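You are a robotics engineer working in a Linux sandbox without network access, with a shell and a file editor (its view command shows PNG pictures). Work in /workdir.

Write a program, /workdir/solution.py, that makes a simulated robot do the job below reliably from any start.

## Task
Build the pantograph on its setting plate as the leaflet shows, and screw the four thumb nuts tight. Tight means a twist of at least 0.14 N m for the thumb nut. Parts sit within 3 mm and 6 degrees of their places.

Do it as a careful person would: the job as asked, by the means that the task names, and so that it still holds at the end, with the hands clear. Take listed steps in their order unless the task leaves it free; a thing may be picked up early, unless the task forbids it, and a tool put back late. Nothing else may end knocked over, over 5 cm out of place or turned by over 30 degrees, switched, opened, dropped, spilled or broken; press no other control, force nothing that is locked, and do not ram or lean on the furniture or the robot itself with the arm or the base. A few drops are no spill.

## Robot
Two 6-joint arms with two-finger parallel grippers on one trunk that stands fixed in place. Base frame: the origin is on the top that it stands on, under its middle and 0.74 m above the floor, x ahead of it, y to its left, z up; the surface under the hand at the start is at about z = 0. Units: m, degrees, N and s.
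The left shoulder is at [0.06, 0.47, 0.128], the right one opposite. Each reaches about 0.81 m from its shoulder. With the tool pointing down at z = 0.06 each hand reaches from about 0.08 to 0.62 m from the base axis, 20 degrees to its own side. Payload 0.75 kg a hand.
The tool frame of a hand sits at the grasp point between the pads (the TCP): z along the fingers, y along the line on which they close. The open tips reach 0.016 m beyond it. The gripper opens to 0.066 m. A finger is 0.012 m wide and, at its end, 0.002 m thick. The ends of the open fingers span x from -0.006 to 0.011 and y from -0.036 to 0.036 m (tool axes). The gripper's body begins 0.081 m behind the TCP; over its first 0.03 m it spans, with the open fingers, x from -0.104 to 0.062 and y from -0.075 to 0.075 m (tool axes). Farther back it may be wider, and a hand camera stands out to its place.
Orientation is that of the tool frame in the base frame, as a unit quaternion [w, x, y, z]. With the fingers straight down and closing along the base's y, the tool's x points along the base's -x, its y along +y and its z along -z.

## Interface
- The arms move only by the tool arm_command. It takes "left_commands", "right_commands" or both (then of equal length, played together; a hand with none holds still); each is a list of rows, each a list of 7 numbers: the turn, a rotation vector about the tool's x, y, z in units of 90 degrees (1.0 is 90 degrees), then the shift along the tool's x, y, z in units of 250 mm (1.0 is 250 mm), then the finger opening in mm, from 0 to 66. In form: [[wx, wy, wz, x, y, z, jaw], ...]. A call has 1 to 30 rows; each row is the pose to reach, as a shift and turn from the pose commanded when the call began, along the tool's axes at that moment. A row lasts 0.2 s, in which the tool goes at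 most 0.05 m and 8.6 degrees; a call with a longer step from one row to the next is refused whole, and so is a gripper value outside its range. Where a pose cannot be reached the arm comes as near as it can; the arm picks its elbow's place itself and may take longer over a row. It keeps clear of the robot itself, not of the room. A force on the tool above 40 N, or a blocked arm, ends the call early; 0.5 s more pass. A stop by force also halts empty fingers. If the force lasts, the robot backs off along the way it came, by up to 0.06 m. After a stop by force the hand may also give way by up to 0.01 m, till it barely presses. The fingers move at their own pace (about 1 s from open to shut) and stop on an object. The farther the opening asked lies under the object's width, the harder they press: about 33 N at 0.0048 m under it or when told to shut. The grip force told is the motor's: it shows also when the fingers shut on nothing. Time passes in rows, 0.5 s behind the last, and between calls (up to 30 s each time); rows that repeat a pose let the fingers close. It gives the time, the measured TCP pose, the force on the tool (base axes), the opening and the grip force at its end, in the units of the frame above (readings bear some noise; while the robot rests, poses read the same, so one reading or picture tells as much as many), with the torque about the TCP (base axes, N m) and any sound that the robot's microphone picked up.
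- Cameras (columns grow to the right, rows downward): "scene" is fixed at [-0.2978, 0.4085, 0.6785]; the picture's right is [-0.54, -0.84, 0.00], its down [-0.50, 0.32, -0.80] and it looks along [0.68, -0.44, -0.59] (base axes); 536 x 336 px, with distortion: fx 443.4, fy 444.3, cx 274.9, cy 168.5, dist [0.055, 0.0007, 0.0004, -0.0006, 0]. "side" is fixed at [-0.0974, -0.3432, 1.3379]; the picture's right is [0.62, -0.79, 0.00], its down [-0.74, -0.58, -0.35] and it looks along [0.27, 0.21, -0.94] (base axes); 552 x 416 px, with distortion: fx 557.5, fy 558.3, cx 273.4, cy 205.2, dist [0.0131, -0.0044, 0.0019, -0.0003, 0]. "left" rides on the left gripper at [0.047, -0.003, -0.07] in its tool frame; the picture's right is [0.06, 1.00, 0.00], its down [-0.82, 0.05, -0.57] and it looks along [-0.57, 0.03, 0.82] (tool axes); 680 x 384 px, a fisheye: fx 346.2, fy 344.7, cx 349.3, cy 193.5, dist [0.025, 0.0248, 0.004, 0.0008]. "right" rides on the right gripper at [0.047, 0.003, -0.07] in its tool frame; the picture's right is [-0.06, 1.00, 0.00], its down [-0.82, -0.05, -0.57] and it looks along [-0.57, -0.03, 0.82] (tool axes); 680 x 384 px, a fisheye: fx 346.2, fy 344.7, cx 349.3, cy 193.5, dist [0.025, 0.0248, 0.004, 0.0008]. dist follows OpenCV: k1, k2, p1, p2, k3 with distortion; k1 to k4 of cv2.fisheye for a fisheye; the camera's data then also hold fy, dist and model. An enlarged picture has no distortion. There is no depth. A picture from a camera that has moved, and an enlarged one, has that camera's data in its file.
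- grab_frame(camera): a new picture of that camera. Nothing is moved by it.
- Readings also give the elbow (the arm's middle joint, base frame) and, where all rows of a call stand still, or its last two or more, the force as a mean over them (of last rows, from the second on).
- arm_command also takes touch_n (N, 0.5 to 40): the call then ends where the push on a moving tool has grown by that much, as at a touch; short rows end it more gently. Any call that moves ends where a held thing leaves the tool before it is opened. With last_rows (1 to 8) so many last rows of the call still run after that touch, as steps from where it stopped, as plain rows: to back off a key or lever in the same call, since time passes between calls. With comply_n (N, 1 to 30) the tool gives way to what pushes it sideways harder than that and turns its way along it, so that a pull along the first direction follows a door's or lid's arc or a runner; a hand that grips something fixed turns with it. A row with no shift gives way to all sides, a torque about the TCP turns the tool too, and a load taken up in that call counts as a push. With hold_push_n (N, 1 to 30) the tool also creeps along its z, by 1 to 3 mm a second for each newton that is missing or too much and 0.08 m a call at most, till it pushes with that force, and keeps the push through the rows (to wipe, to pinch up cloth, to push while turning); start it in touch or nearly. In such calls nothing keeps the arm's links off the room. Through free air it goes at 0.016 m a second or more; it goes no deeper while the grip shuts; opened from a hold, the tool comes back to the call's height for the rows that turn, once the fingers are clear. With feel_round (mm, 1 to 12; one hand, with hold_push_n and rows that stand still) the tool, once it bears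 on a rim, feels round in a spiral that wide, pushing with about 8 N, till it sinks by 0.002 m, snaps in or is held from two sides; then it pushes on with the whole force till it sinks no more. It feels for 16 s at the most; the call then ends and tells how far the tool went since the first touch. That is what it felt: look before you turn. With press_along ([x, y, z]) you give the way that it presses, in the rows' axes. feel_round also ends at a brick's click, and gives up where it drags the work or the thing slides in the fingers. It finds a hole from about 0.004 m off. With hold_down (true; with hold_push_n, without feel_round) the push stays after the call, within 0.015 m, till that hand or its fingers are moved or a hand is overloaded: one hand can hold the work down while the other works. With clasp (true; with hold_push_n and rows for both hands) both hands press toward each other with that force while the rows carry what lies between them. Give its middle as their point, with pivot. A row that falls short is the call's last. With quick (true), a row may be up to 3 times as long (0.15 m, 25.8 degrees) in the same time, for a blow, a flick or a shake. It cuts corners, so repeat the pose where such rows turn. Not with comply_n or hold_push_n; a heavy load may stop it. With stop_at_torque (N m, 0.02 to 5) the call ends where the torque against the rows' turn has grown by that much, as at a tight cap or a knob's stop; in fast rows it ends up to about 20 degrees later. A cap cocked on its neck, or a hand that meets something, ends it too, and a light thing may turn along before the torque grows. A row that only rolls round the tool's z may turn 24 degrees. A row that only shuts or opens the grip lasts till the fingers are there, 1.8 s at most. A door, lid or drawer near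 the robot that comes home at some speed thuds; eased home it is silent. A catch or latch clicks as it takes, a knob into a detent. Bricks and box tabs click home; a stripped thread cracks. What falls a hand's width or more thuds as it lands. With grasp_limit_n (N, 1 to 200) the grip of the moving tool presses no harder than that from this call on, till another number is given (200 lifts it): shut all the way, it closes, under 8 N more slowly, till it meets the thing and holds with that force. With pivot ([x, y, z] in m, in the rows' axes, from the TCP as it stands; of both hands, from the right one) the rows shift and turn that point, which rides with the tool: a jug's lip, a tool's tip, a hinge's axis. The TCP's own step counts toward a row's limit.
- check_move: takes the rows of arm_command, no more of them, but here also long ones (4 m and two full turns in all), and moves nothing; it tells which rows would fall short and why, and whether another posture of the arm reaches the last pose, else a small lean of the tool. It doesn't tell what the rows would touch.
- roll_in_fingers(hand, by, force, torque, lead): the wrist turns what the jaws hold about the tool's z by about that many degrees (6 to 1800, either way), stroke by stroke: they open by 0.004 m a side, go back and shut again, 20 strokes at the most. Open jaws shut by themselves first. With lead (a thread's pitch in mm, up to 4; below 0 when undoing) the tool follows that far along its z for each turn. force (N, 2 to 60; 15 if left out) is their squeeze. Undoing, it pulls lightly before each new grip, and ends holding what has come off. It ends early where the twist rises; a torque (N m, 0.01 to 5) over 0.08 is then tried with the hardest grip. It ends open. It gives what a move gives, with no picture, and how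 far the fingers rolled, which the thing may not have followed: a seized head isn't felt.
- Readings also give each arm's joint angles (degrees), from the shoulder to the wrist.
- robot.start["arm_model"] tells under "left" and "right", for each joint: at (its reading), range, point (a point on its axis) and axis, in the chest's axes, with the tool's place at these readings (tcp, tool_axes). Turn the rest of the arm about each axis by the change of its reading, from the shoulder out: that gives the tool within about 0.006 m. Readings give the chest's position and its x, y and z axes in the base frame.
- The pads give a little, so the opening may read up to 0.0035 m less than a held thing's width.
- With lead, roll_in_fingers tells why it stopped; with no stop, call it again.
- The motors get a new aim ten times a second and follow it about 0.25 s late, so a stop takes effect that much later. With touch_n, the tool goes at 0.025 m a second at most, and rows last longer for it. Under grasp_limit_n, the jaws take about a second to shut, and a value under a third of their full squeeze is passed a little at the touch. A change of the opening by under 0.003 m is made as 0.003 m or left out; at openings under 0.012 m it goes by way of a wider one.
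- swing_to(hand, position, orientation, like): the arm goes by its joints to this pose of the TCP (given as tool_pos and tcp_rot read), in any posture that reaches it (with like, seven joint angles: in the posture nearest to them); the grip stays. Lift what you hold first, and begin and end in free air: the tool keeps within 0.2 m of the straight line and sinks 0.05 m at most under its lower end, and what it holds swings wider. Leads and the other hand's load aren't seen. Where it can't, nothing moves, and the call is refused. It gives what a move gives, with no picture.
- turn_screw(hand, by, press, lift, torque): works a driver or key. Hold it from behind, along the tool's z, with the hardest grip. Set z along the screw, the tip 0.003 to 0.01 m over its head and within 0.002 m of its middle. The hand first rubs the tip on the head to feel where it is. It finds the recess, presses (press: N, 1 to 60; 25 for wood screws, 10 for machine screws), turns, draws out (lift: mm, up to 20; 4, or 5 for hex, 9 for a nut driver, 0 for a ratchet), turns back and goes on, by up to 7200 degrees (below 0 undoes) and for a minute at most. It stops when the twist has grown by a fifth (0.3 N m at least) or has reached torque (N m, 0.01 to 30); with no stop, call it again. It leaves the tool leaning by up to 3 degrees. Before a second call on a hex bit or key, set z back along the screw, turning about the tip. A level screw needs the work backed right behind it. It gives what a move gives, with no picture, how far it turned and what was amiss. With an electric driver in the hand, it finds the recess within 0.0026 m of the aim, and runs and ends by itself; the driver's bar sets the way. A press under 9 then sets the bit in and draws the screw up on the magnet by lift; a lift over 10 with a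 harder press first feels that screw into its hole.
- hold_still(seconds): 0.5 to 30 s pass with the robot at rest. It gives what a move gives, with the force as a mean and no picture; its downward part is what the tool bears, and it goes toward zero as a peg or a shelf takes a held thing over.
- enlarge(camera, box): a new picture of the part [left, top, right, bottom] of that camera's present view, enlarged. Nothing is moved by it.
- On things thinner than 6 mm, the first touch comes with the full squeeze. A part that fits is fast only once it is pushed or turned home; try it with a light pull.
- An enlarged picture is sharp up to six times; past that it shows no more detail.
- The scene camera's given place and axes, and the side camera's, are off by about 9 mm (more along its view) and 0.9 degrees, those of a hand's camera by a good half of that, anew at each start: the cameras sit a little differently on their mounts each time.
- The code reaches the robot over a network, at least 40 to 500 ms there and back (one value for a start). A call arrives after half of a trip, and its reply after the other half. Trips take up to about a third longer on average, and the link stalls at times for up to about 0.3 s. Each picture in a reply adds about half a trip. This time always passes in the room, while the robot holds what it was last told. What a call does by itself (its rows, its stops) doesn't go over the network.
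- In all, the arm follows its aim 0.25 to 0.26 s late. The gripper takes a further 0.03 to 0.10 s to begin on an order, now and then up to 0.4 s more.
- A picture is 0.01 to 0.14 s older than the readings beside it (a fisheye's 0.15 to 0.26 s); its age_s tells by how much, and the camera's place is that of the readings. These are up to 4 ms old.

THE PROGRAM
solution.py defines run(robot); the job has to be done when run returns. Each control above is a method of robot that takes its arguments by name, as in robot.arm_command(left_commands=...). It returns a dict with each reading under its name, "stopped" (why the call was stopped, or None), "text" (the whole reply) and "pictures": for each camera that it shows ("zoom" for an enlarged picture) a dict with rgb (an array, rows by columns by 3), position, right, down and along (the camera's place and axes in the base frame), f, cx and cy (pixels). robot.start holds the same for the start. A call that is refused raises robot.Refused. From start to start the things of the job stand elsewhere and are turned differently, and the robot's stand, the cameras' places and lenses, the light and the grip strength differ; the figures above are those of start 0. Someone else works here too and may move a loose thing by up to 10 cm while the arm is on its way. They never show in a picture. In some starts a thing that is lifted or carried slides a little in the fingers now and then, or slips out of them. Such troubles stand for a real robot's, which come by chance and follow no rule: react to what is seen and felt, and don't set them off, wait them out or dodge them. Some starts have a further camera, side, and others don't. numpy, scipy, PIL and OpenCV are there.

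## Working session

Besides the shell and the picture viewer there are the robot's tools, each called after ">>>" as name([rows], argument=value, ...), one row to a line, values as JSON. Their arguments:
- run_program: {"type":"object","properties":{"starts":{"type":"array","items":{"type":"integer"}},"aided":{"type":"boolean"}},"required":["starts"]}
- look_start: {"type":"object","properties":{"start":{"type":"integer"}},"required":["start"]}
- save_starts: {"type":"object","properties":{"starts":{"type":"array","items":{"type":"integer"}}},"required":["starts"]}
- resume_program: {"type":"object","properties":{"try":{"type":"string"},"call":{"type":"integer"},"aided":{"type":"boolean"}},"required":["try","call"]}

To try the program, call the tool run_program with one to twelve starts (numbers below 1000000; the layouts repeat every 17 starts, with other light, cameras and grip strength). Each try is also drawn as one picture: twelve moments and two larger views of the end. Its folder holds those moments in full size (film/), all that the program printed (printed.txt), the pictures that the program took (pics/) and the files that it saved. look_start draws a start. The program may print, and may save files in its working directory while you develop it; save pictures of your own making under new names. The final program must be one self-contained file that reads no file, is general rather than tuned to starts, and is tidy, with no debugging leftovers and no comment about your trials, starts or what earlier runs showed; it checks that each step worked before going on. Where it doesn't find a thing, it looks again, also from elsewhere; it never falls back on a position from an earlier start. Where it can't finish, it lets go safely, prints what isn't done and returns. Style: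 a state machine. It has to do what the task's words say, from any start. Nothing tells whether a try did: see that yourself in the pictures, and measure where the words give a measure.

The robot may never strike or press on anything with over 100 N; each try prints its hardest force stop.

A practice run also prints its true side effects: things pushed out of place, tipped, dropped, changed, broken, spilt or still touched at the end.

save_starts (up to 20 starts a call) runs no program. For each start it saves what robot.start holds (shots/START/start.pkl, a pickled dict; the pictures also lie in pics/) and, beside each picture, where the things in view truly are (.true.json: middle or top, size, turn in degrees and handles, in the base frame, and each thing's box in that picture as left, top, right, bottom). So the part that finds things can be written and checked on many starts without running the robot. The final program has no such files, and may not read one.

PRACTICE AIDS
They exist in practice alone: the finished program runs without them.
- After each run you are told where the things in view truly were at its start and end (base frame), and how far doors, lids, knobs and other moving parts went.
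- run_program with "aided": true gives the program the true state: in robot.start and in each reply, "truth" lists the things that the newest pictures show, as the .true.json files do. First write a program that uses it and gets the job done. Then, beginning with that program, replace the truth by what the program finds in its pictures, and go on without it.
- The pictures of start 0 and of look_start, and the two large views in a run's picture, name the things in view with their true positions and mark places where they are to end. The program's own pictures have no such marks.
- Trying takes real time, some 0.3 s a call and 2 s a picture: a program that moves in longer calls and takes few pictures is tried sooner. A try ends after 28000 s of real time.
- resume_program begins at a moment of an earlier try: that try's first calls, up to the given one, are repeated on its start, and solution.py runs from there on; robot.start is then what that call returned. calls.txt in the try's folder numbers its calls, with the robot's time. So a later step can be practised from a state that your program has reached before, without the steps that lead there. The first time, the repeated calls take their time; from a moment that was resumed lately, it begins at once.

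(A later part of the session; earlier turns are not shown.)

```bash
cd /workdir && cat src/s90_main.py src/s70_plan.py src/s38_kinds.py
```

```text
# ---------------------------------------------------------------- the state machine

class Builder:
    """Builds the pantograph. Each state is a method that returns the next state."""

    PATIENCE = 120  # states that one step of the leaflet may take

    def __init__(self, robot):
        self.robot = robot
        self.arms = [Arm(robot, name) for name in ("left", "right")]
        self.scene, self.jobs = Scene(), leaflet_jobs()
        self.arm, self.job, self.part, self.leg = self.arms[0], None, None, None
        self.grip = None  # the tool's pose in the frame of the part that it holds
        self.stance = None
        self.patience = self.PATIENCE

    def run(self, state):
        while state and self.patience > -12:
            self.patience -= 1
            state = self.step(state)
        left = [job.name for job in self.jobs if not job.done]
        print("Not done: " + ", ".join(left) if left else "The pantograph is built and its nuts are tight.")

    def step(self, state):
        try:
            return state()
        except (Mishap, self.robot.Refused) as mishap:
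            print(f"{state.__name__}: {mishap}")
            return self.recover

    def use(self, arm):
        if arm is not self.arm:
            park(self.arm, self.scene)
            self.arm = arm
        return arm

    def arm_to_see(self, points, far):
        costs = [viewpoints(arm, points, far, self.scene.obstacles())[1].min(initial=np.inf)
                 + (arm is not self.arm) for arm in self.arms]
        return self.arms[np.argmin(costs)] if np.isfinite(min(costs)) else None

    def find_plate(self):
        for arm in self.arms:
            arm.swing(arm.calibration.base() @ hand_down((0.30, arm.side * 0.50, 0.25), 0))
        views = []
        for arm in self.arms[::-1]:
            tour = calibrate(arm, np.eye(4))
            arm.tint = board_tint(tour[0])
            views += tour[:4]
            if arm is not self.arm:
                park(arm, self.scene)
        self.scene.fixtures += [(robot_shape(), self.arm.calibration.base()),
                                (leaflet_slab(), find_leaflet(views) @ turn("y", 27))]
        return self.survey

    def survey(self):
        self.sweep(BARS, RACK, 0.15)
        self.sweep((POST, NUT), TRAY, 0.3)
        return self.choose

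    def lacking(self, kinds):
        return [kind for kind in kinds if sum(part.kind is kind for part in self.scene.parts)
                < sum(job.kind is kind for job in self.jobs)]

    def sweep(self, kinds, focus, reach):
        """Look over the table, outward from a place, till no part of these kinds is missing."""
        x, y = (a.ravel() for a in np.meshgrid(np.arange(-0.36, 0.22, 0.03), np.arange(-0.57, 0.58, 0.03)))
        cells = np.stack([x, y, ground(np.stack([x, y], -1))], -1)
        cells = cells[(length(cells - focus) < reach) & (gaps(cells, self.scene.fixtures[1:], floor=-1) > 0.01)]
        cells, views = cells[np.argsort(length(cells - focus))], []
        while len(cells) and self.lacking(kinds):
            patch, cells = cells[length(cells - cells[0]) < 0.14], cells[1:]
            arm = self.arm_to_see(patch, 0.27)
            try:
                look_from(self.use(arm or self.arm), self.scene, patch, 0.27)
            except NoWay:
                continue
            views.append(self.arm.look())
            if not self.job:
                sight_setting(self.arm, views[-1], self.scene.occluders()[1:])
            if kinds[0].is_bar:
                self.scene.take_in_bars(views[-3:])
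            else:
                self.scene.take_in(views[-1])
            cells = cells[~self.scene.in_view(views[-1], cells)]

    def choose(self):
        """Take up the first step that is not done, with the handiest part for it."""
        job = next((job for job in self.jobs if not job.done), None)
        if job and job is not self.job:
            self.job, self.part, self.patience = job, None, self.PATIENCE
        if not job or self.patience < 0:
            return self.retire
        if self.scene.plate_lost:
            return self.find_plate_again
        if job.part:
            return self.verify
        if not self.scene.loose(job.kind):
            return self.search
        self.part = min(self.scene.loose(job.kind), key=self.effort)
        return self.inspect

    @property
    def place(self):
        return self.scene.plate @ self.job.seat

    def effort(self, part):
        obstacles = self.scene.obstacles(part)
        costs = pick_costs(self.arms, part, obstacles).min(0)
        direct = (costs + grasp_costs(self.arms, part.kind, self.place, obstacles, part.kind.likes).min(0)).min()
        return (min(direct, 5 + costs.min(), 12) + length(part.middle - self.place[:3, 3])
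                + 3 * part.failures - 6 * (part is self.part))

    def find_plate_again(self):
        points = apply(self.scene.plate, PLATE.hull())
        look_from(self.use(self.arms[self.arm is self.arms[0]]), self.scene, points, 0.3)
        sight_plate(self.arm.look(), self.scene)
        return self.choose

    def search(self):
        home = RACK if self.job.kind.is_bar else TRAY
        self.sweep((self.job.kind,), self.part.middle if self.part else home, 1.0)
        if not self.scene.loose(self.job.kind):
            self.scene.phantoms = []
            self.patience -= 20
            raise Mishap(f"no {self.job.kind.name} to be seen")
        return self.choose

    def inspect(self):
        """Find the chosen part's pose from two sides and plan its way."""
        part, scene, views = self.part, self.scene, []
        fars = (0.24, 0.22) if part.kind.is_bar else (0.19, 0.15)
        arm = self.use(self.arm_to_see(part.points, fars[0]) or self.arm)
        for far in fars:
            look_from(arm, scene, part.points, far, views)
            if not views and not part.kind.is_bar:
                scene.take_in(arm.look())
                if part not in scene.parts:
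                    return self.search
            views.append(arm.look(None if part.kind.is_bar else ball(part.middle, 0.035)))
        if part.kind.is_bar:
            fit = fit_bar(views, part.kind, part.T, scene.occluders(part))
        else:
            fit = locate(views, part.kind, part.middle, scene.occluders(part))
        if fit.support < 0.55:
            scene.parts.remove(part)
            scene.phantoms.append(part.middle)
            return self.search
        part.T = at_rest(part.kind, fit.T)
        self.leg = plan(self.arms, part, self.place, scene.obstacles(part))
        return self.pick

    def pick(self):
        part, leg = self.part, self.leg
        arm, kind = self.use(leg.arm), part.kind
        arm.jaw = kind.opening
        part.bad_holds.append(part.T @ leg.like @ leg.grasp)
        travel(arm, backed_off(part.bad_holds[-1], 0.04), self.scene.obstacles())
        fit = refit([picture_of(arm, part)], part, self.scene, pose(p=part.middle),
                    spread((0.3, 0.3, 0.5 if kind.is_bar else 3), (2, 2, 0.2)), spread(4, (2, 2, 0.7)))
        if fit.support < 0.5:
            raise Mishap(f"the {kind.name} is no longer where it was")
        part.T = fit.T
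        tool = part.T @ leg.like @ leg.grasp
        arm.settle(backed_off(tool, 0.011), 1.2 * MM)
        if arm.sink(tool, way_out(tool)) > 3 * MM:
            raise Mishap(f"the fingers do not get down beside the {kind.name}")
        arm.set_jaw(0)
        if not arm.holds(kind):
            raise Mishap(f"the fingers did not close on the {kind.name}")
        self.grip = inverse(part.T @ leg.like) @ arm.tool
        self.grip = leg.grasp @ twist(untwist(inverse(leg.grasp) @ self.grip) * (0, 1, 0, 1, 0, 1))
        arm.slide(backed_off(arm.tool, 0.03))
        return self.carry

    def goal(self):
        """The tool pose that brings the held part to the end of its leg."""
        kind = self.part.kind
        tools = (self.place if self.leg.final else self.leg.goal) @ kind.likes @ self.grip
        cost = placing_cost(self.arm, tools, kind, self.scene.obstacles(self.part), (1 if self.leg.final else 9) * MM)
        if not np.isfinite(cost.min()):
            raise Mishap(f"the {kind.name} cannot be put there as it is held")
        return tools[(cost + length(self.arm.calibration.joints(tools) - self.arm.q) / 300).argmin()]

    def sight_grip(self):
        """See how the part sits in the fingers now; gives whether it was found there."""
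        arm, part = self.arm, self.part
        part.T = arm.tool @ inverse(self.grip)
        if not arm.holds(part.kind):
            raise Mishap(f"the {part.kind.name} is no longer in the fingers")
        sigmas = spread((0.3, 2, 0.3), (2, 0.3, 1)) if part.kind.is_bar else spread((0.7, 6, 0.7), (2, 0.3, 2))
        fit = refit([picture_of(arm, part)], part, self.scene, arm.tool @ shift(z=0.011),
                    sigmas, sigmas * (1, 3, 1, 3, 1, 3))
        if fit.support > 0.55:
            part.T, self.grip = fit.T, inverse(fit.T) @ arm.tool
        return fit.support > 0.55

    def carry(self):
        depth = self.job.depth if self.leg.final else 0
        load = apply(inverse(self.grip), self.part.kind.points)
        travel(self.arm, raised(self.goal(), depth + 0.025), self.scene.obstacles(self.part), load)
        self.part.bad_holds = []
        return self.seat if self.leg.final else self.set_down

    def set_down(self):
        self.sight_grip()
        self.arm.settle(raised(self.goal(), 8 * MM), 3 * MM)
        self.arm.sink(raised(self.goal(), -1 * MM))
        self.let_go()
        return self.choose

    def let_go(self):
        arm, part = self.arm, self.part
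        part.T, self.grip = arm.tool @ inverse(self.grip), None
        arm.guess_aim()
        arm.set_jaw(part.kind.opening)
        arm.slide(backed_off(arm.tool, 0.04))

    def seat(self):
        arm, job = self.arm, self.job
        for x, y in ((0, 0), (0, 0), (1.5, 0), (-1.5, 0), (0, 1.5), (0, -1.5)):
            if not self.sight_grip():
                raise Mishap(f"the {job.name} does not sit in the fingers as it should")
            sight_plate(arm.look(), self.scene)
            goal = shift(x * MM, y * MM) @ self.goal()
            arm.settle(raised(goal, job.depth + 4 * MM), 0.5 * MM)
            arm.sink(goal)
            self.sight_grip()
            if (self.part.T - self.place)[2, 3] < max(job.depth - 2.5 * MM, 0.7 * job.depth):
                self.let_go()
                return self.verify
            arm.slide(raised(goal, job.depth + 0.02))
        raise Mishap(f"the {job.name} does not go into its place")

    def verify(self):
        """Look from two sides at the part that was let go in its place."""
        part, job, scene, views, eyes = self.part, self.job, self.scene, [], []
        seats = raised(job.seat @ part.kind.likes, -job.screwed)
        seat = seats[distance(scene.plate @ seats, part.T)[1].argmin()]
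        part.T, part.job, job.part = scene.plate @ seat, job.name, part
        for _ in range(2):
            look_from(self.arm, scene, part.points, 0.22 if part.kind.is_bar else 0.15, views)
            views.append(self.arm.look())
            sight_plate(views[-1], scene, part)
            eyes.append(inverse(scene.plate) @ views[-1].pose)
        views[0].pose, seat = scene.plate @ eyes[0], part.T
        fit = refit(views, part, scene, seat, spread(3, 2))
        part.T, higher = fit.T, (fit.T - seat)[2, 3]
        on_thread = job.screwed > 0 and abs(higher) > 1.5 * MM
        far, turned = distance(raised(seat, higher * on_thread), fit.T)
        if fit.support < 0.55 or far > 2 * MM or turned > 4:
            if not job.screwed:
                job.part = part.job = None
            job.tight = False
            raise Mishap(f"the {job.name} does not sit in its place")
        if on_thread:
            job.screwed, job.tight = np.clip(job.screwed - higher, 0.1 * MM, THREAD), False
        job.done = job.kind is not NUT or job.tight
        return self.choose if job.done else self.reach_nut

    def sight_nut(self):
        """See where the nut is on its stud; gives the tool pose from which to turn it."""
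        part = self.part
        part.T = shift(*part.T[:2, 3], NUT_SEAT + THREAD - self.job.screwed)
        fit = refit([picture_of(self.arm, part)], part, self.scene, part.T,
                    spread((1, 1, 0.1), (1.5, 1.5, 0.3)), spread((1, 1, 0.1), 3))
        if fit.support < 0.5:
            raise Mishap("the nut is not seen on its stud")
        part.T[:2, 3] = fit.T[:2, 3]
        return turning_pose(self.arm, part)

    def reach_nut(self):
        """Bring the open fingers of the nearer arm down round the nut."""
        part = self.part
        arm = self.use(min(self.arms, key=lambda arm: max(length((part.middle - arm.shoulder)[:2]), 0.55)
                           + MM * (arm is not self.arm)))
        arm.jaw = NUT.opening
        travel(arm, arm.lifted(turning_pose(arm, part), 0.03), self.scene.obstacles())
        tool = self.sight_nut()
        arm.settle(raised(tool, 0.016), 0.6 * MM, 2)
        arm.sink(tool)
        self.stance = Stance(arm)
        self.stance.aim()
        return self.turn_nut

    def turn_nut(self):
        """One stroke: a long one while the thread is surely free, after that a careful one."""
        arm, job, nut, stance = self.arm, self.job, self.part, self.stance
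        free = 0 if job.met else (THREAD - job.screwed) / PITCH * 360 - 40
        arm.set_jaw(0, 20 if free > 20 else 200)
        stance.bear_down()
        angle = arm.q[5]
        if grips_well(arm, nut) and free > 20:
            job.met = arm.roll(min(free, STROKE_ANGLE), 14, 0.1)
        elif grips_well(arm, nut):
            job.met, job.tight = False, stance.draw_tight(nut)
        job.screwed = THREAD if job.tight else min(job.screwed + PITCH * (arm.q[5] - angle) / 360, THREAD)
        stance.aim()
        arm.set_jaw(NUT.opening)
        return self.leave_nut if job.tight else self.turn_back

    def turn_back(self):
        """Make ready for the next stroke, and see that the hand still stands true round the nut."""
        self.part.T[2, 3] = NUT_SEAT + THREAD - self.job.screwed
        self.stance.turn_back(tip_height(turning_pose(self.arm, self.part)))
        centred = length((self.arm.tool - self.sight_nut())[:2, 3]) < 1.8 * MM
        return self.turn_nut if centred else self.leave_nut

    def leave_nut(self):
        self.arm.slide(raised(self.arm.tool, 0.035))
        return self.verify if self.job.tight else self.reach_nut

    def recover(self):
        """After a mishap, get the hand clear and what it holds safely down."""
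        arm, part, held = self.arm, self.part, self.grip is not None
        if len(self.scene.fixtures) == 1:
            return self.find_plate if self.patience > self.PATIENCE - 10 else None
        if part:
            part.failures += 1
            self.patience -= part.failures // 2
        if held:
            part.T = arm.tool @ inverse(self.grip)
            if arm.width > 4 * MM:
                return self.put_away if self.leg.final else self.lower
            self.grip = None
            self.scene.parts.remove(part)
        arm.set_jaw(max(arm.jaw, part.kind.opening if part else 0))
        if arm.tool[2, 3] < 0.1:
            arm.slide(backed_off(arm.tool, 0.04))
        return self.search if held else self.choose

    def put_away(self):
        """Choose free ground for a part that cannot go into its place as it is held."""
        arm, kind, obstacles = self.arm, self.part.kind, self.scene.obstacles(self.part)
        self.leg.final = False
        arm.slide(raised(arm.tool, 0.03))
        places = np.reshape(resting_places(kind, obstacles), (-1, 4, 4))
        costs = placing_cost(arm, places[:, None] @ kind.likes @ self.grip, kind, obstacles, 7 * MM).min(-1)
        if not np.isfinite(costs).any():
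            return self.lower
        self.leg.goal = places[costs.argmin()]
        return self.carry

    def lower(self):
        """Set the held part down on whatever lies under it."""
        self.arm.sink(raised(self.arm.tool, TABLE + 0.016 - self.arm.tool[2, 3]))
        self.let_go()
        return self.choose

    def retire(self):
        park(self.arm, self.scene)


def run(robot):
    builder = Builder(robot)
    builder.run(builder.find_plate)
# ---------------------------------------------------------------- planning

class Job:
    """A part's place in the pantograph; depth is how far above it the part is still free."""

    def __init__(self, name, kind, joints, z, depth):
        self.name, self.kind, self.depth = name, kind, depth * MM
        ends = np.array([JOINTS[joint] for joint in joints]) * MM
        self.seat = shift(*ends.mean(0), z * MM) @ turn("z", heading(ends[-1] - ends[0]))
        self.part, self.done = None, False
        self.screwed, self.met, self.tight = 0.0, False, False


def leaflet_jobs():
    """The steps of the leaflet in their order."""
    return ([Job(f"post {name}", POST, name, -6, 6) for name in "BACD"]
            + [Job("long bar", LONG_BAR, ("pivot", "B"), 10, 22.5),
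               Job("short bar D-C", SHORT_BAR, "DC", 10, 22.5),
               Job("short bar A-D", SHORT_BAR, "AD", 17, 15.5),
               Job("pencil bar", PENCIL_BAR, ("B", "pencil"), 17, 15.5)]
            + [Job(f"nut {name}", NUT, name, (NUT_SEAT + THREAD) / MM, 4.3) for name in "CBDA"])


class Leg:
    """One carry: by which arm, with the tool where on the part, and to what pose of the part."""

    def __init__(self, arm, like, grasp, goal, final):
        self.arm, self.like, self.grasp, self.goal, self.final = arm, like, grasp, goal, final


def hold_cost(arm, tools, opening, obstacles):
    """What it costs an arm to stand at tool poses with its fingers round a part; inf if it can't."""
    cost = np.full(tools.shape[:-2], np.inf)
    able = (tools[..., 2, 2] < -0.55) & (np.abs(tools[..., 2, 1]) < 0.6)
    cost[able] = (arm.strain(tools[able]) + (tools[able][:, 2, 1] / 0.4) ** 2
                  + 0.5 * np.minimum(arm.strain(raised(tools[able], 0.04)), 4))
    able = np.isfinite(cost)
    hand = hand_points(opening)
    back = 0.016 - hand[:, 2]
    spare = gaps(apply(tools[able], hand), obstacles, 0.03) - np.minimum(0.1 * back, 0.012)
    tight = np.clip(1 - spare[:, back > 0].min(-1) / (6 * MM), 0, 1)
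    cost[able] += np.where(spare.min(-1) > 0.3 * MM, 3 * tight ** 2, np.inf)
    return cost


def placing_cost(arm, tools, kind, obstacles, slack):
    """The cost of tool poses for putting a part down; one that is too tight by less than slack is dear."""
    nearly = gaps(apply(tools, hand_points(kind.width)), obstacles, 0.01).min(-1) > -slack
    return np.minimum(hold_cost(arm, tools, kind.opening, obstacles), np.where(nearly, 8 + arm.strain(tools), np.inf))


def grasp_costs(arms, kind, T, obstacles, likes):
    """Costs of holding a part at T, by [like, arm, grasp]."""
    tools = (T @ likes)[:, None] @ kind.grasps
    return np.stack([hold_cost(arm, tools, kind.opening, obstacles) + kind.grasp_costs for arm in arms], 1)


def pick_costs(arms, part, obstacles):
    """Costs of taking a part where it lies, by [like, arm, grasp]; holds that failed count against it."""
    kind = part.kind
    tools = (part.T @ kind.likes)[:, None, None] @ kind.grasps
    doubt = sum(np.maximum(4 - distance(tools, tool)[1] / 15, 0) for tool in part.bad_holds)
    return grasp_costs(arms, kind, part.T, obstacles, kind.likes) + doubt


def resting_places(kind, obstacles):
    """Poses in which a part can be set down on level, free ground beside the plate."""
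    x, y = (a.ravel() for a in np.meshgrid(np.arange(-0.27, 0.1, 0.02), np.arange(-0.4, 0.41, 0.02)))
    spots = np.stack([x, y, ground(np.stack([x, y], -1))], -1)
    spots = spots[spots[:, 2] < 0]
    spots = spots[np.argsort(length(spots - (-0.18, 0, TABLE)))]
    things = [(FITTINGS, np.eye(4))] + obstacles[1:]
    places = []
    for index, rest in enumerate(kind.rests):
        for yaw in np.arange(0, 360 if index else 360 / len(kind.likes), 15 if kind.is_bar else 30):
            T = pose(p=spots) @ turn("z", yaw) @ rest
            points = apply(T, kind.points)
            rim = points[:, :, None] + (15 if index else 6) * MM * SIDES
            free = (ground(rim) == spots[:, None, None, 2]).all((1, 2))
            free &= gaps(points, things, 0.04, floor=-1).min(-1) > 0.035
            for _ in range(4 if kind.is_bar else 12):
                if free.any():
                    places.append(T[free.argmax()])
                    free &= length(spots - spots[free.argmax()]) > 0.065
    return places


def plan(arms, part, seat, obstacles):
    """The first leg of the cheapest way for a part to its seat, with new grips on the way."""
    kind, regrip = part.kind, 3.0
    first = pick_costs(arms, part, obstacles)
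    goals, costs = [seat], [grasp_costs(arms, kind, seat, obstacles, kind.likes).min(0)]
    if (first.min(0) + costs[0]).min() > regrip + 1:
        places = resting_places(kind, obstacles)
        goals += places
        costs += [grasp_costs(arms, kind, T, obstacles, kind.likes[::len(kind.likes) // 8 or 1]).min(0)
                  for T in places]
    costs = np.array(costs)
    legs = (costs[:, None] + costs).min((-1, -2)) + regrip
    to_go = np.r_[0, np.full(len(goals) - 1, np.inf)]
    for _ in range(3):
        to_go = np.minimum(to_go, (legs + to_go).min(-1))
    total = first.min(0) + costs + to_go[:, None, None]
    if not np.isfinite(total.min()):
        raise Mishap(f"no way to take the {kind.name} to its place")
    goal, arm, grasp = np.unravel_index(total.argmin(), total.shape)
    return Leg(arms[arm], kind.likes[first[:, arm, grasp].argmin()], kind.grasps[grasp], goals[goal], goal == 0)
def grasp_pose(x, z, yaw, lean, rise):
    """Tool pose in a part's frame with the ends of the pads at (x, 0, z); higher if it leans."""
    z += rise * abs(np.sin(np.radians(2 * lean)))
    return hand_down((x * MM, 0, z * MM), yaw, lean) @ shift(z=-11 * MM)


class Kind:
    """A sort of part: its shape, the turns that leave it alike, how it rests and how it is held."""

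    def __init__(self, name, shape, middle, width, likes, rests, grips):
        self.name, self.shape = name, shape
        self.middle, self.width = np.array([0, 0, middle * MM]), width * MM
        self.likes, self.rests = turn("z", np.array(likes, float)), np.array(rests)
        self.opening = self.width + 12 * MM
        self.grasps = np.array([grasp for grasp, _ in grips])
        self.grasp_costs = np.array([cost for _, cost in grips])
        self.points = shape.hull()
        self.radius = length(self.points - self.middle).max()
        self.is_bar = self.radius > 0.05


LEANS = (0, 5, -5, 10, -10, 20, -20, 30, -30, 40, -40, 50, -50, 60, -60, 75, -75, 90, -90)
POST = Kind("post", post_shape(), 10, 22, (0, 90, 180, 270),
            [np.eye(4), shift(-0.01, 0, 0.011) @ turn("y", 90)],
            [(grasp_pose(0, 13, 0, lean, 2.5), abs(lean) / 60) for lean in LEANS]
            + [(grasp_pose(0, 8, 0, lean, 0), 1.5) for lean in (105, -105, 120, -120, 140, -140)])
NUT = Kind("nut", nut_shape(), 6.7, 24, np.arange(0, 360, 15),
           [np.eye(4), shift(-0.007, 0, 0.0122) @ turn("y", 90)],
           [(grasp_pose(0, 7.2, 0, lean, 4), abs(lean) / 60) for lean in LEANS]
           + [(grasp_pose(0, 4, 0, lean, -4), 1) for lean in (110, -110, 130, -130, 140, -140, 180)])


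def bar_kind(name, half, holes, pencil, places, rest):
    holds = [(4, lean, abs(lean) / 30) for lean in (0, 5, -5, 10, -10, 18, -18, 26, -26)]
    holds += [(6.2, lean, 0.5 + abs(lean) / 30) for lean in (0, 8, -8)]
    grips = [(grasp_pose(x, z, yaw, lean, 4), cost + more + 0.3 * (x * np.cos(np.radians(yaw)) > 0))
             for x, cost in places for yaw in (0, 180) for z, lean, more in holds]
    kind = Kind(name, bar_shape(half, holes, pencil), 3.5, 18, (0,) if pencil else (0, 180), [rest], grips)
    kind.holes = holes
    return kind


LONG_BAR = bar_kind("long bar", 123.3, (-112.5, 0, 112.5), None, [(26, 0)], np.eye(4))
SHORT_BAR = bar_kind("short bar", 67.1, (-56.25, 56.25), None, [(0, 0), (22, 0.5)], np.eye(4))
PENCIL_BAR = bar_kind("pencil bar", 123.3, (-112.5, 0), 112.5, [(26, 0), (-26, 0.6), (58, 0.8)],
                      shift(z=8.1 * MM) @ turn("y", -3.76))
BARS = (LONG_BAR, SHORT_BAR, PENCIL_BAR)
```

```bash
cd /workdir && cat src/s10_geometry.py src/s30_models.py src/s35_hand.py src/s45_calibrate.py src/s60_space.py src/s65_scene.py
```

```text
# ---------------------------------------------------------------- geometry
# Poses are 4 x 4 matrices; most helpers also take stacks of them.

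MM = 0.001
UP = np.array([0.0, 0.0, 1.0])


def pose(R=np.eye(3), p=(0, 0, 0)):
    R, p = np.asarray(R, float), np.asarray(p, float)
    T = np.zeros(np.broadcast_shapes(R.shape[:-2], p.shape[:-1]) + (4, 4))
    T[..., :3, :3], T[..., :3, 3], T[..., 3, 3] = R, p, 1
    return T


def shift(x=0.0, y=0.0, z=0.0):
    return pose(p=np.stack(np.broadcast_arrays(x, y, z), -1))


def inverse(T):
    R = np.swapaxes(T[..., :3, :3], -1, -2)
    return pose(R, -(R @ T[..., :3, 3:])[..., 0])


def apply(T, points):
    points = np.asarray(points, float)
    origin = T[..., :3, 3] if points.ndim == 1 else T[..., None, :3, 3]
    return points @ np.swapaxes(T[..., :3, :3], -1, -2) + origin


def rotation(vector):
    vector = np.asarray(vector, float)
    return Rotation.from_rotvec(vector.reshape(-1, 3)).as_matrix().reshape(vector.shape + (3,))


def rotvec(R):
    return Rotation.from_matrix(R.reshape(-1, 3, 3)).as_rotvec().reshape(R.shape[:-1])


def turn(axis, degrees):
    """Pose that turns about the x, y or z axis."""
    return pose(rotation(np.radians(degrees)[..., None] * np.eye(3)["xyz".index(axis)]))


def twist(x):
    """Pose from a rotation vector and a shift."""
    return pose(rotation(x[..., :3]), x[..., 3:])


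def untwist(T):
    return np.concatenate([rotvec(T[..., :3, :3]), T[..., :3, 3]], -1)


def adjoint(T):
    """Carries small twists from the frame T into the frame that T is given in."""
    R = T[:3, :3]
    return np.block([[R, np.zeros((3, 3))], [np.cross(T[:3, 3], R.T).T, R]])


def spread(degrees, millimetres):
    """Six standard deviations of a twist."""
    return np.r_[np.radians(degrees) * np.ones(3), np.array(millimetres) * MM * np.ones(3)]


def length(v):
    return np.linalg.norm(v, axis=-1)


def unit(v):
    return v / np.maximum(length(v), 1e-12)[..., None]


def angle_between(a, b):
    return np.degrees(np.arccos(np.clip((unit(a) * unit(b)).sum(-1), -1, 1)))


def heading(v):
    return np.degrees(np.arctan2(v[..., 1], v[..., 0]))


def wrap(degrees, period=360.0):
    return (degrees + period / 2) % period - period / 2


def turn_onto(a, b):
    """The least rotation that takes direction a to direction b."""
    axis = np.cross(unit(a), unit(b) + [1e-9, 2e-9, 0])
    return rotation(unit(axis) * np.radians(angle_between(a, b))[..., None])


def raised(T, dz):
    return shift(z=dz) @ T


def blend(A, B, shares):
    """The poses that lie these shares of the way from A to B."""
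    return A @ twist(np.asarray(shares)[..., None] * untwist(inverse(A) @ B))


def distance(A, B):
    """Shift (m) and turn (degrees) between two poses."""
    x = untwist(inverse(A) @ B)
    return length(x[..., 3:]), np.degrees(length(x[..., :3]))


def hand_down(point, yaw, pitch=0.0, sway=0.0):
    """Tool pose, fingers down; at yaw 0 the camera looks along x, and pitch turns it downward."""
    return pose(p=point) @ turn("z", yaw) @ turn("x", sway) @ turn("y", 180 + np.asarray(pitch))
# ---------------------------------------------------------------- the kit, in millimetres
# All places are given in the plate's frame: origin in the middle of its top, x away from the
# robot, y to the left.

TABLE, BOARD, RAILS = -21 * MM, -12 * MM, 10 * MM
WALL = -0.65
NUT_SEAT, THREAD, PITCH = 24 * MM, 4.75 * MM, 0.8 * MM  # a nut that is put on has THREAD to go
JOINTS = {"pivot": (-83.85, 150), "A": (0, 75), "B": (83.85, 0), "C": (0, -75),
          "D": (-83.85, 0), "pencil": (-83.85, -150)}
POCKETS = "ABCD"
RACK, TRAY = (0, 0.3, RAILS), (-0.06, -0.3, BOARD)  # the board's ends, where looking for parts begins
SIDES = np.array([(1, 0, 0), (-1, 0, 0), (0, 1, 0), (0, -1, 0)])


def fittings_shape():
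    """The pivot and the rails that carry the bars."""
    shape = Shape(5 * MM)
    for x in (-41.2, 41.2):
        shape.box((x - 3.5, 215, -12), (x + 3.5, 396, 10), None, None)
    shape.cylinder(*JOINTS["pivot"], 0, 10, 12, YELLOWER, None)
    shape.cylinder(*JOINTS["pivot"], 10, 21, 3.5, None)
    return shape


def add_plate(shape):
    """The plate with its pockets and its drawing."""
    shape.box((-110, -175, -10), (110, 175, 0), LIGHTER)
    for out in SIDES:
        along = np.cross(UP, out)
        for name in POCKETS:
            middle = np.r_[JOINTS[name], 0] + 11.5 * out
            shape.mark_line(middle - 10.4 * along, middle + 10.4 * along, -out, DARKER, 3 * MM)
    for ends in (("pivot", "A"), "AB", "BC", ("C", "pencil"), "AD", "DC"):
        a, b = (np.r_[JOINTS[name], 0.0] for name in ends)
        along = unit(b - a)
        shape.mark_line(a + 24 * along, b - 24 * along, np.cross(UP, along), STROKE, 2 * MM)
    return shape


def add_board(shape):
    shape.box((-149.4, -409.4, -21), (149.4, 409.4, -12), None, None)
    for out in SIDES:
        a, b = ((out + k * np.cross(UP, out) + UP) * (150, 410, -12.6) for k in (-1, 1))
        shape.mark_line(a, b, -out, BLUER, 9 * MM)
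    return shape


def post_shape():
    shape = Shape(1.5 * MM)
    shape.box((-10.9, -10.9, 1.2), (10.9, 10.9, 16), BLACKER)
    shape.box((-9.5, -9.5, 0), (9.5, 9.5, 1.2), None, None)
    shape.cylinder(0, 0, 16, 29.4, 3.5, ANY, None)
    shape.cylinder(0, 0, 29.4, 37.2, 2.4, ANY, None)
    shape.mark_circle(0, 0, 38.3, 1.5, ANY)
    return shape


def nut_shape():
    shape = Shape(1.5 * MM)
    shape.cylinder(0, 0, 3.0, 11.2, 12.2, YELLOWER, None)
    shape.cylinder(0, 0, 0, 3.0, 6.9, ANY)
    for z, facing in ((11.2, 1), (0, -1)):
        shape.mark_circle(0, 0, z, 2.9, ANY, facing, count=32)
    return shape


def bar_shape(half, holes, pencil=None):
    shape = Shape(3 * MM)
    shape.box((-half, -9, 0), (half, 9, 7), None, None)
    for z, facing in ((7, 1), (0, -1)):
        for out in SIDES:
            a, b = ((out + k * np.cross(UP, out) + UP) * (half, 9, z) for k in (-1, 1))
            shape.mark_line(a, b, -out, ANY, facing=facing)
        for x in holes:
            shape.mark_circle(x, 0, z, 4.05, ANY, facing)
    for x in np.arange(holes[0], half - 12, 14.0625):
        if np.abs(x - np.array(holes)).min() > 1:
            shape.mark_line((x, -4, 7), (x, 4, 7), (1, 0, 0), STROKE)
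    if pencil:
        shape.cylinder(pencil, 0, 7, 14.5, 6.35, YELLOWER, None)
        shape.cylinder(pencil, 0, 14.5, 40, 3.5, REDDER, None)
        shape.cylinder(pencil, 0, -15.5, 0, 2, None)
    return shape


FITTINGS, PLATE = fittings_shape(), add_plate(Shape(5 * MM))
SETTING = add_board(add_plate(fittings_shape()))
# A finger as the hand camera sees it, in the tool frame, with y counted from its pad outward.
FINGER = np.array([(-28.4, 7.2, -60), (-12.2, 2.84, -14), (-1.65, -0.13, 16), (8.25, -0.13, 16),
                   (8.25, 1.88, 16), (14.4, 14.8, -14), (18.7, 23.8, -35), (20.5, 60, -35),
                   (10, 75, -60), (-40, 75, -60)])


def finger_outline(opening, side):
    return (FINGER * MM + [0, opening / 2, 0]) * [1, side, 1]


def fingers_shape(opening):
    shape = Shape(1.5 * MM)
    for side in (-1, 1):
        corners = finger_outline(opening, side) / MM
        for i, j, inside in ((1, 2, (0.3, side, 0)), (2, 3, (0, side, 0)), (4, 5, (-1, -0.3 * side, 0))):
            a, b = corners[i], corners[j]
            shape.mark_line(0.95 * a + 0.05 * b, 0.05 * a + 0.95 * b, inside, DARKER,
                            length(b - a) / 20 * MM, facing=-1)
    return shape


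def hand_points(opening):
    """Points on the fingers, the gripper's body and its camera, in the tool frame."""
    points = []
    for back in (0, 6, 12, 20, 30, 42, 55, 75):
        thick = min(2 + 0.43 * back, 24) if back < 50 else 38
        for x in np.linspace(min(-1.7 - 0.35 * back, -6), 8.3 + 0.2 * back, 3):
            points += [(x, side * (opening / MM / 2 + y), 16 - back) for side in (-1, 1) for y in (0, thick)]
    for z in (-81, -115):
        points += [(x, y, z) for x in (-40, 0, 30) for y in (-75, -40, 0, 40, 75)]
        points += [(x, y, z) for x in (-104, -75, 62) for y in (-40, 0, 40)]
    points += [(x, y, z) for x in (-40, 40) for y in (-50, 50) for z in (-170, -230)]
    points += [(x, y, z) for x, z in ((35, -64), (66, -68)) for y in (-22, 22)]
    return np.array(points) * MM
# ---------------------------------------------------------------- finding the plate

# Tool places (x, y toward the arm's own side, z) with yaw, pitch and sway for calibrating an arm.
TOUR = ((-0.07, 0.04, 0.24, 0, 15, 0), (-0.12, 0.06, 0.11, -10, -12, 0),
        (-0.05, 0.23, 0.15, -80, -20, 0), (-0.04, 0.09, 0.13, -55, 10, 22),
        (0.02, 0.07, 0.13, -150, 15, 0), (-0.03, 0.04, 0.12, -70, 0, -22),
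        (-0.03, 0.02, 0.14, 70, 15, 0), (-0.01, 0.04, 0.065, -20, 10, 0))


def sight_setting(arm, view, others=(), doubt=0):
    """Fit plate and board in a picture and, if that is borne out, calibrate the arm further by it.

    doubt is 2 when their place is unknown, 1 when the camera's is still rough, else 0.
    """
    starts = [np.eye(4)]
    if doubt == 2:
        places = [shift(x, y) for x in (-0.05, 0.05) for y in (-0.08, 0.0, 0.08)]
        starts = [best_pose(view, SETTING, scatter(T, T, spread((2, 2, 9), (30, 35, 8)), 2000), 30) for T in places]
    fits = []
    for T in starts:
        if doubt:
            T = best_pose(view, SETTING, scatter(T, view.pose, spread(2.5, 8), 2000), 20)
            T = best_pose(view, SETTING, scatter(T, view.pose, spread(1.0, 4), 1000), 10)
        fits.append(fit_shape([view], SETTING, T, (12, 12, 8, 6, 4, 3, 2, 2)[0 if doubt else 3:], others,
                              (T, view.pose, spread(1.0, 4) * (5 if doubt else 1))))
    fit = max(fits, key=lambda fit: fit.merit)
    if fit.support < 0.65 or fit.count < 80:
        return False
    arm.calibration.add("plate", view.q, view, fit)
    return True


def sight_fingers(arm):
    """Fit the open fingers, seen against the plate, to learn how the camera sits to them."""
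    shape = fingers_shape(arm.width)
    corners = np.vstack([finger_outline(arm.width + 0.016, side)[1:6] for side in (-1, 1)])
    view = arm.look(apply(arm.tool, corners))
    view.hidden[:] = 0
    T = best_pose(view, shape, scatter(arm.tool, arm.tool, spread(0.5, 2.5), 2000), 10)
    fit = fit_shape([view], shape, T, (8, 6, 4, 3, 2, 2), prior=(T, np.eye(4), spread(1.5, 5)))
    if fit.support > 0.7:
        arm.calibration.add("fingers", arm.q, view, fit)
    return fit.support > 0.7


def calibrate(arm, first_stop):
    """Take an arm's camera round the plate; gives the pictures, each with its true pose."""
    side, views, sightings = arm.side, [], arm.calibration.sightings
    for x, y, z, yaw, pitch, sway in TOUR:
        T = hand_down((x, side * y, z), side * yaw, pitch, side * sway)
        arm.swing(T if views else first_stop @ T)
        views.append(arm.look())
        known = len(sightings["plate"])
        if not sight_setting(arm, views[-1], doubt=(known < 1) + (known < 5)) and not known:
            raise Mishap(f"the {arm.name} camera does not see the plate")
    if not sight_fingers(arm):
        arm.swing(hand_down((-0.02, side * 0.06, 0.07), side * 20, 10))
        if not sight_fingers(arm):
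            raise Mishap(f"the {arm.name} camera does not see its fingers")
    for index, view in enumerate(views):
        arm.update(view)
        sightings["plate"] = [row for row in sightings["plate"] if row[0] is not view.q]
        sight_setting(arm, view)
    if len(sightings["plate"]) < 6:
        raise Mishap(f"the {arm.name} camera saw the plate too seldom")
    return [arm.update(view) for view in views]


def find_leaflet(views):
    """Pose of the foot of the leaflet, which leans behind the board, by its outline."""
    shape, whiter = Shape(12 * MM), (-0.55, -0.15, 0.82)
    shape.mark_line((-16, -210, 2), (-16, 210, 2), (1, 0, 0), whiter, 25 * MM)
    for side in (-1, 1):
        for end, look in (((170, 210 * side, 2), whiter), ((90, 210 * side, 180), LIGHTER)):
            shape.mark_line((0, 210 * side, 2), end, (0, -side, 0), look)
    rows = shape.edges(UP)

    def best(poses, mrad):
        return poses[sum(score_poses(view, poses, rows, pixels(view, mrad), 0.1) for view in views).argmax()]

    x, y = np.meshgrid(np.arange(0.175, 0.24, 0.008), np.arange(-0.2, 0.2, 0.005))
    T = best(shift(x.ravel(), y.ravel(), TABLE), 20)
    return best(scatter(T, T, spread((0, 0, 1.2), (4, 4, 0)), 500), 10)
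# ---------------------------------------------------------------- free space

def robot_shape():
    """The robot's pole and the feet of its arms, in the base frame."""
    shape = Shape(1.0)
    for height, radius in ((90, 55), (800, 28)):
        shape.cylinder(0, 0, 0, height, radius, None)
    for y in (-470, 470):
        for height, radius in ((25, 112), (120, 95), (170, 65)):
            shape.cylinder(60, y, 0, height, radius, None)
    return shape


def leaflet_slab():
    """The leaning leaflet with its foot, in a frame that leans with it."""
    shape = Shape(1.0)
    shape.box((-12, -220, -30), (80, 220, 300), None)
    return shape


def gaps(points, obstacles, enough=0.06, floor=TABLE):
    """How far each point is from the table, the wall and the (shape, pose) obstacles."""
    flat = points.reshape(-1, 3)
    gap = np.minimum((flat[:, 1:] - [WALL, floor]).min(-1), enough)
    for shape, T in obstacles:
        local = apply(inverse(T), flat)
        near = ((local > shape.low - enough) & (local < shape.high + enough)).all(-1)
        if near.any():
            gap[near] = np.minimum(gap[near], shape.gap(local[near]))
    return gap.reshape(points.shape[:-1])


def ways_to(arm, T):
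    """Joint paths to a tool pose: the direct one, then ever higher ones, some with the arm drawn in."""
    end = arm.joints_for(T)
    ways = [[end]]
    for level in (0.075, 0.105, 0.15):
        up, over = (arm.joints_for(raised(P, max(level - P[2, 3], 0))) for P in (arm.tool, T))
        ways += [[up, end], [over, end], [up, over, end]]
        ways += [[up, (up + over) / 2 + draw * np.array([0, -1, 1.2, 0, -0.2, 0]), over, end]
                 for draw in (4, 10, 22, -10, -22)]
    return [np.vstack([np.vstack([arm.joint_path(a, b), b]) for a, b in zip([arm.q, *way], way)])[:-1]
            for way in ways]


def travel(arm, T, obstacles, load=np.zeros((0, 3))):
    """Take the tool to T on the first way that clears everything, by a wide margin if there is one."""
    hand = hand_points(max(arm.width, arm.jaw))
    points = np.vstack([hand, load])
    wide = np.r_[np.clip(0.02 - 0.15 * hand[:, 2], 0.018, 0.03), np.full(len(load), 0.016)]
    ends = np.array([arm.tool, arm.calibration.tool(arm.joints_for(T))])
    for margin in (wide, 0.4 * wide):
        spare = (gaps(apply(ends, points), obstacles) - margin).min(-1)
        for path in ways_to(arm, T):
            tools = arm.calibration.tool(path)
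            away = length(tools[:, None, :3, 3] - ends[:, :3, 3])
            needed = np.minimum((spare + 0.3 * away).min(-1) - 0.006, 0)
            clear = (gaps(apply(tools, points), obstacles) - margin).min(-1) > needed
            if clear.all() and arm.link_gap(path[1:]).min(initial=1) > 0.006:
                return arm.follow(path)
    raise NoWay(f"no free way for the {arm.name} arm")


def viewpoints(arm, points, far, obstacles):
    """Tool poses from which the hand camera sees points ahead of the fingers, with their costs."""
    yaw, pitch = (a.ravel() for a in np.meshgrid(np.arange(-180, 180, 20), (-30, -15, 0, 15, 30)))
    T = hand_down(np.zeros(3), yaw, pitch)
    mount = arm.calibration.mount()
    T[:, :3, 3] = points.mean(0) - apply(T, mount[:3, 3] + far * np.array([-0.29, 0, 0.957]))
    cost = arm.strain(T) + (pitch / 40) ** 2 + length(arm.calibration.joints(T) - arm.q) / 200
    free = np.isfinite(cost) & (gaps(apply(T, hand_points(arm.WIDEST)), obstacles).min(-1) > 0.02)
    T, cost = T[free], cost[free]
    seen = arm.sees(T, points)
    for shape, place in obstacles[1:]:
        back = inverse(place)
        for row, eye in zip(seen, apply(back @ T, mount[:3, 3])):
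            row &= ~shape.covers(apply(back, points), eye, 0)
    return T, cost + 4 * (1 - seen.mean(-1))
# ---------------------------------------------------------------- what lies where

class Part:
    """A part at its last known pose."""

    def __init__(self, kind, T):
        self.kind, self.T = kind, T
        self.job = None  # the name of its place, once it sits there
        self.failures = 0
        self.bad_holds = []  # tool poses from which it could not be taken

    @property
    def middle(self):
        return apply(self.T, self.kind.middle)

    @property
    def points(self):
        return apply(self.T, self.kind.points)


class Scene:
    """All that the pictures have shown so far."""

    def __init__(self):
        self.fixtures = [(SETTING, np.eye(4))]
        self.parts, self.phantoms = [], []
        self.plate, self.plate_lost = np.eye(4), False

    def move_plate(self, T):
        for part in self.parts:
            if part.job:
                part.T = T @ inverse(self.plate) @ part.T
        self.plate, self.plate_lost = T, False

    def loose(self, kind):
        return [part for part in self.parts if part.kind is kind and not part.job]

    def obstacles(self, but=None):
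        return self.fixtures + [(part.kind.shape, part.T) for part in self.parts if part is not but]

    def occluders(self, but=None):
        """(shape, pose, margin) of what may hide some edges of a part."""
        near = [part for part in self.parts if part is not but
                and (not but or length(part.middle - but.middle) < 0.07 + part.kind.radius + but.kind.radius)]
        return [(SETTING, np.eye(4), -0.5 * MM)] + [(part.kind.shape, part.T, 0.3 * MM) for part in near]

    def in_view(self, view, points):
        """Which points a picture shows from well above, with nothing known before them."""
        eye = view.pose[:3, 3]
        seen = view.shows(view.project(points), 15) & (angle_between(eye - points, UP) < 46)
        for shape, T in self.fixtures[1:]:
            seen &= ~shape.covers(apply(inverse(T), points), apply(inverse(T), eye), 0)
        return seen

    def take_in(self, view):
        """Add the posts and nuts that a wide picture shows, and forget those that are gone."""
        known = [(FITTINGS, np.eye(4))] + self.fixtures[1:]
        known += [(part.kind.shape, part.T) for part in self.parts if part.job or part.kind.is_bar]
        posts_set = sum(part.kind is POST and bool(part.job) for part in self.parts) == len(POCKETS)
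        for kind in (NUT,) if posts_set else (NUT, POST):
            places = notice(view, kind, known)
            for part in self.loose(kind):
                if (not lies_near(part.middle, places, 0.014) and self.in_view(view, part.points).all()
                        and recognise(view, kind, part.middle, 1)[0][0] < LIKENESS):
                    self.parts.remove(part)
            for place in places:
                if lies_near(place, [part.middle for part in self.loose(kind)] + self.phantoms, 0.014):
                    continue
                score, T = recognise(view, kind, place, 1)[0]
                found = Part(kind, T)
                taken = [part.middle for part in self.parts if part.kind in (kind, NUT)]
                if score > LIKENESS and not lies_near(found.middle, taken, 0.014):
                    self.parts.append(found)

    def take_in_bars(self, views):
        """Add the loose bars that wide pictures show, in place of those known there before."""
        seated = [part for part in self.parts if part.job and part.kind.is_bar]
        for kind, T in find_bars(views, [(part.kind.shape, part.T, 0.3 * MM) for part in seated]):
            same = [part for part in self.parts if part.kind.is_bar and overlap(kind, T, part.kind, part.T)]
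            if not any(part.job for part in same):
                self.parts = [part for part in self.parts if part not in same] + [Part(kind, T)]


LIKENESS = 2.5


def lies_near(point, places, reach):
    return any(length((place - point)[:2]) < reach for place in places)
```

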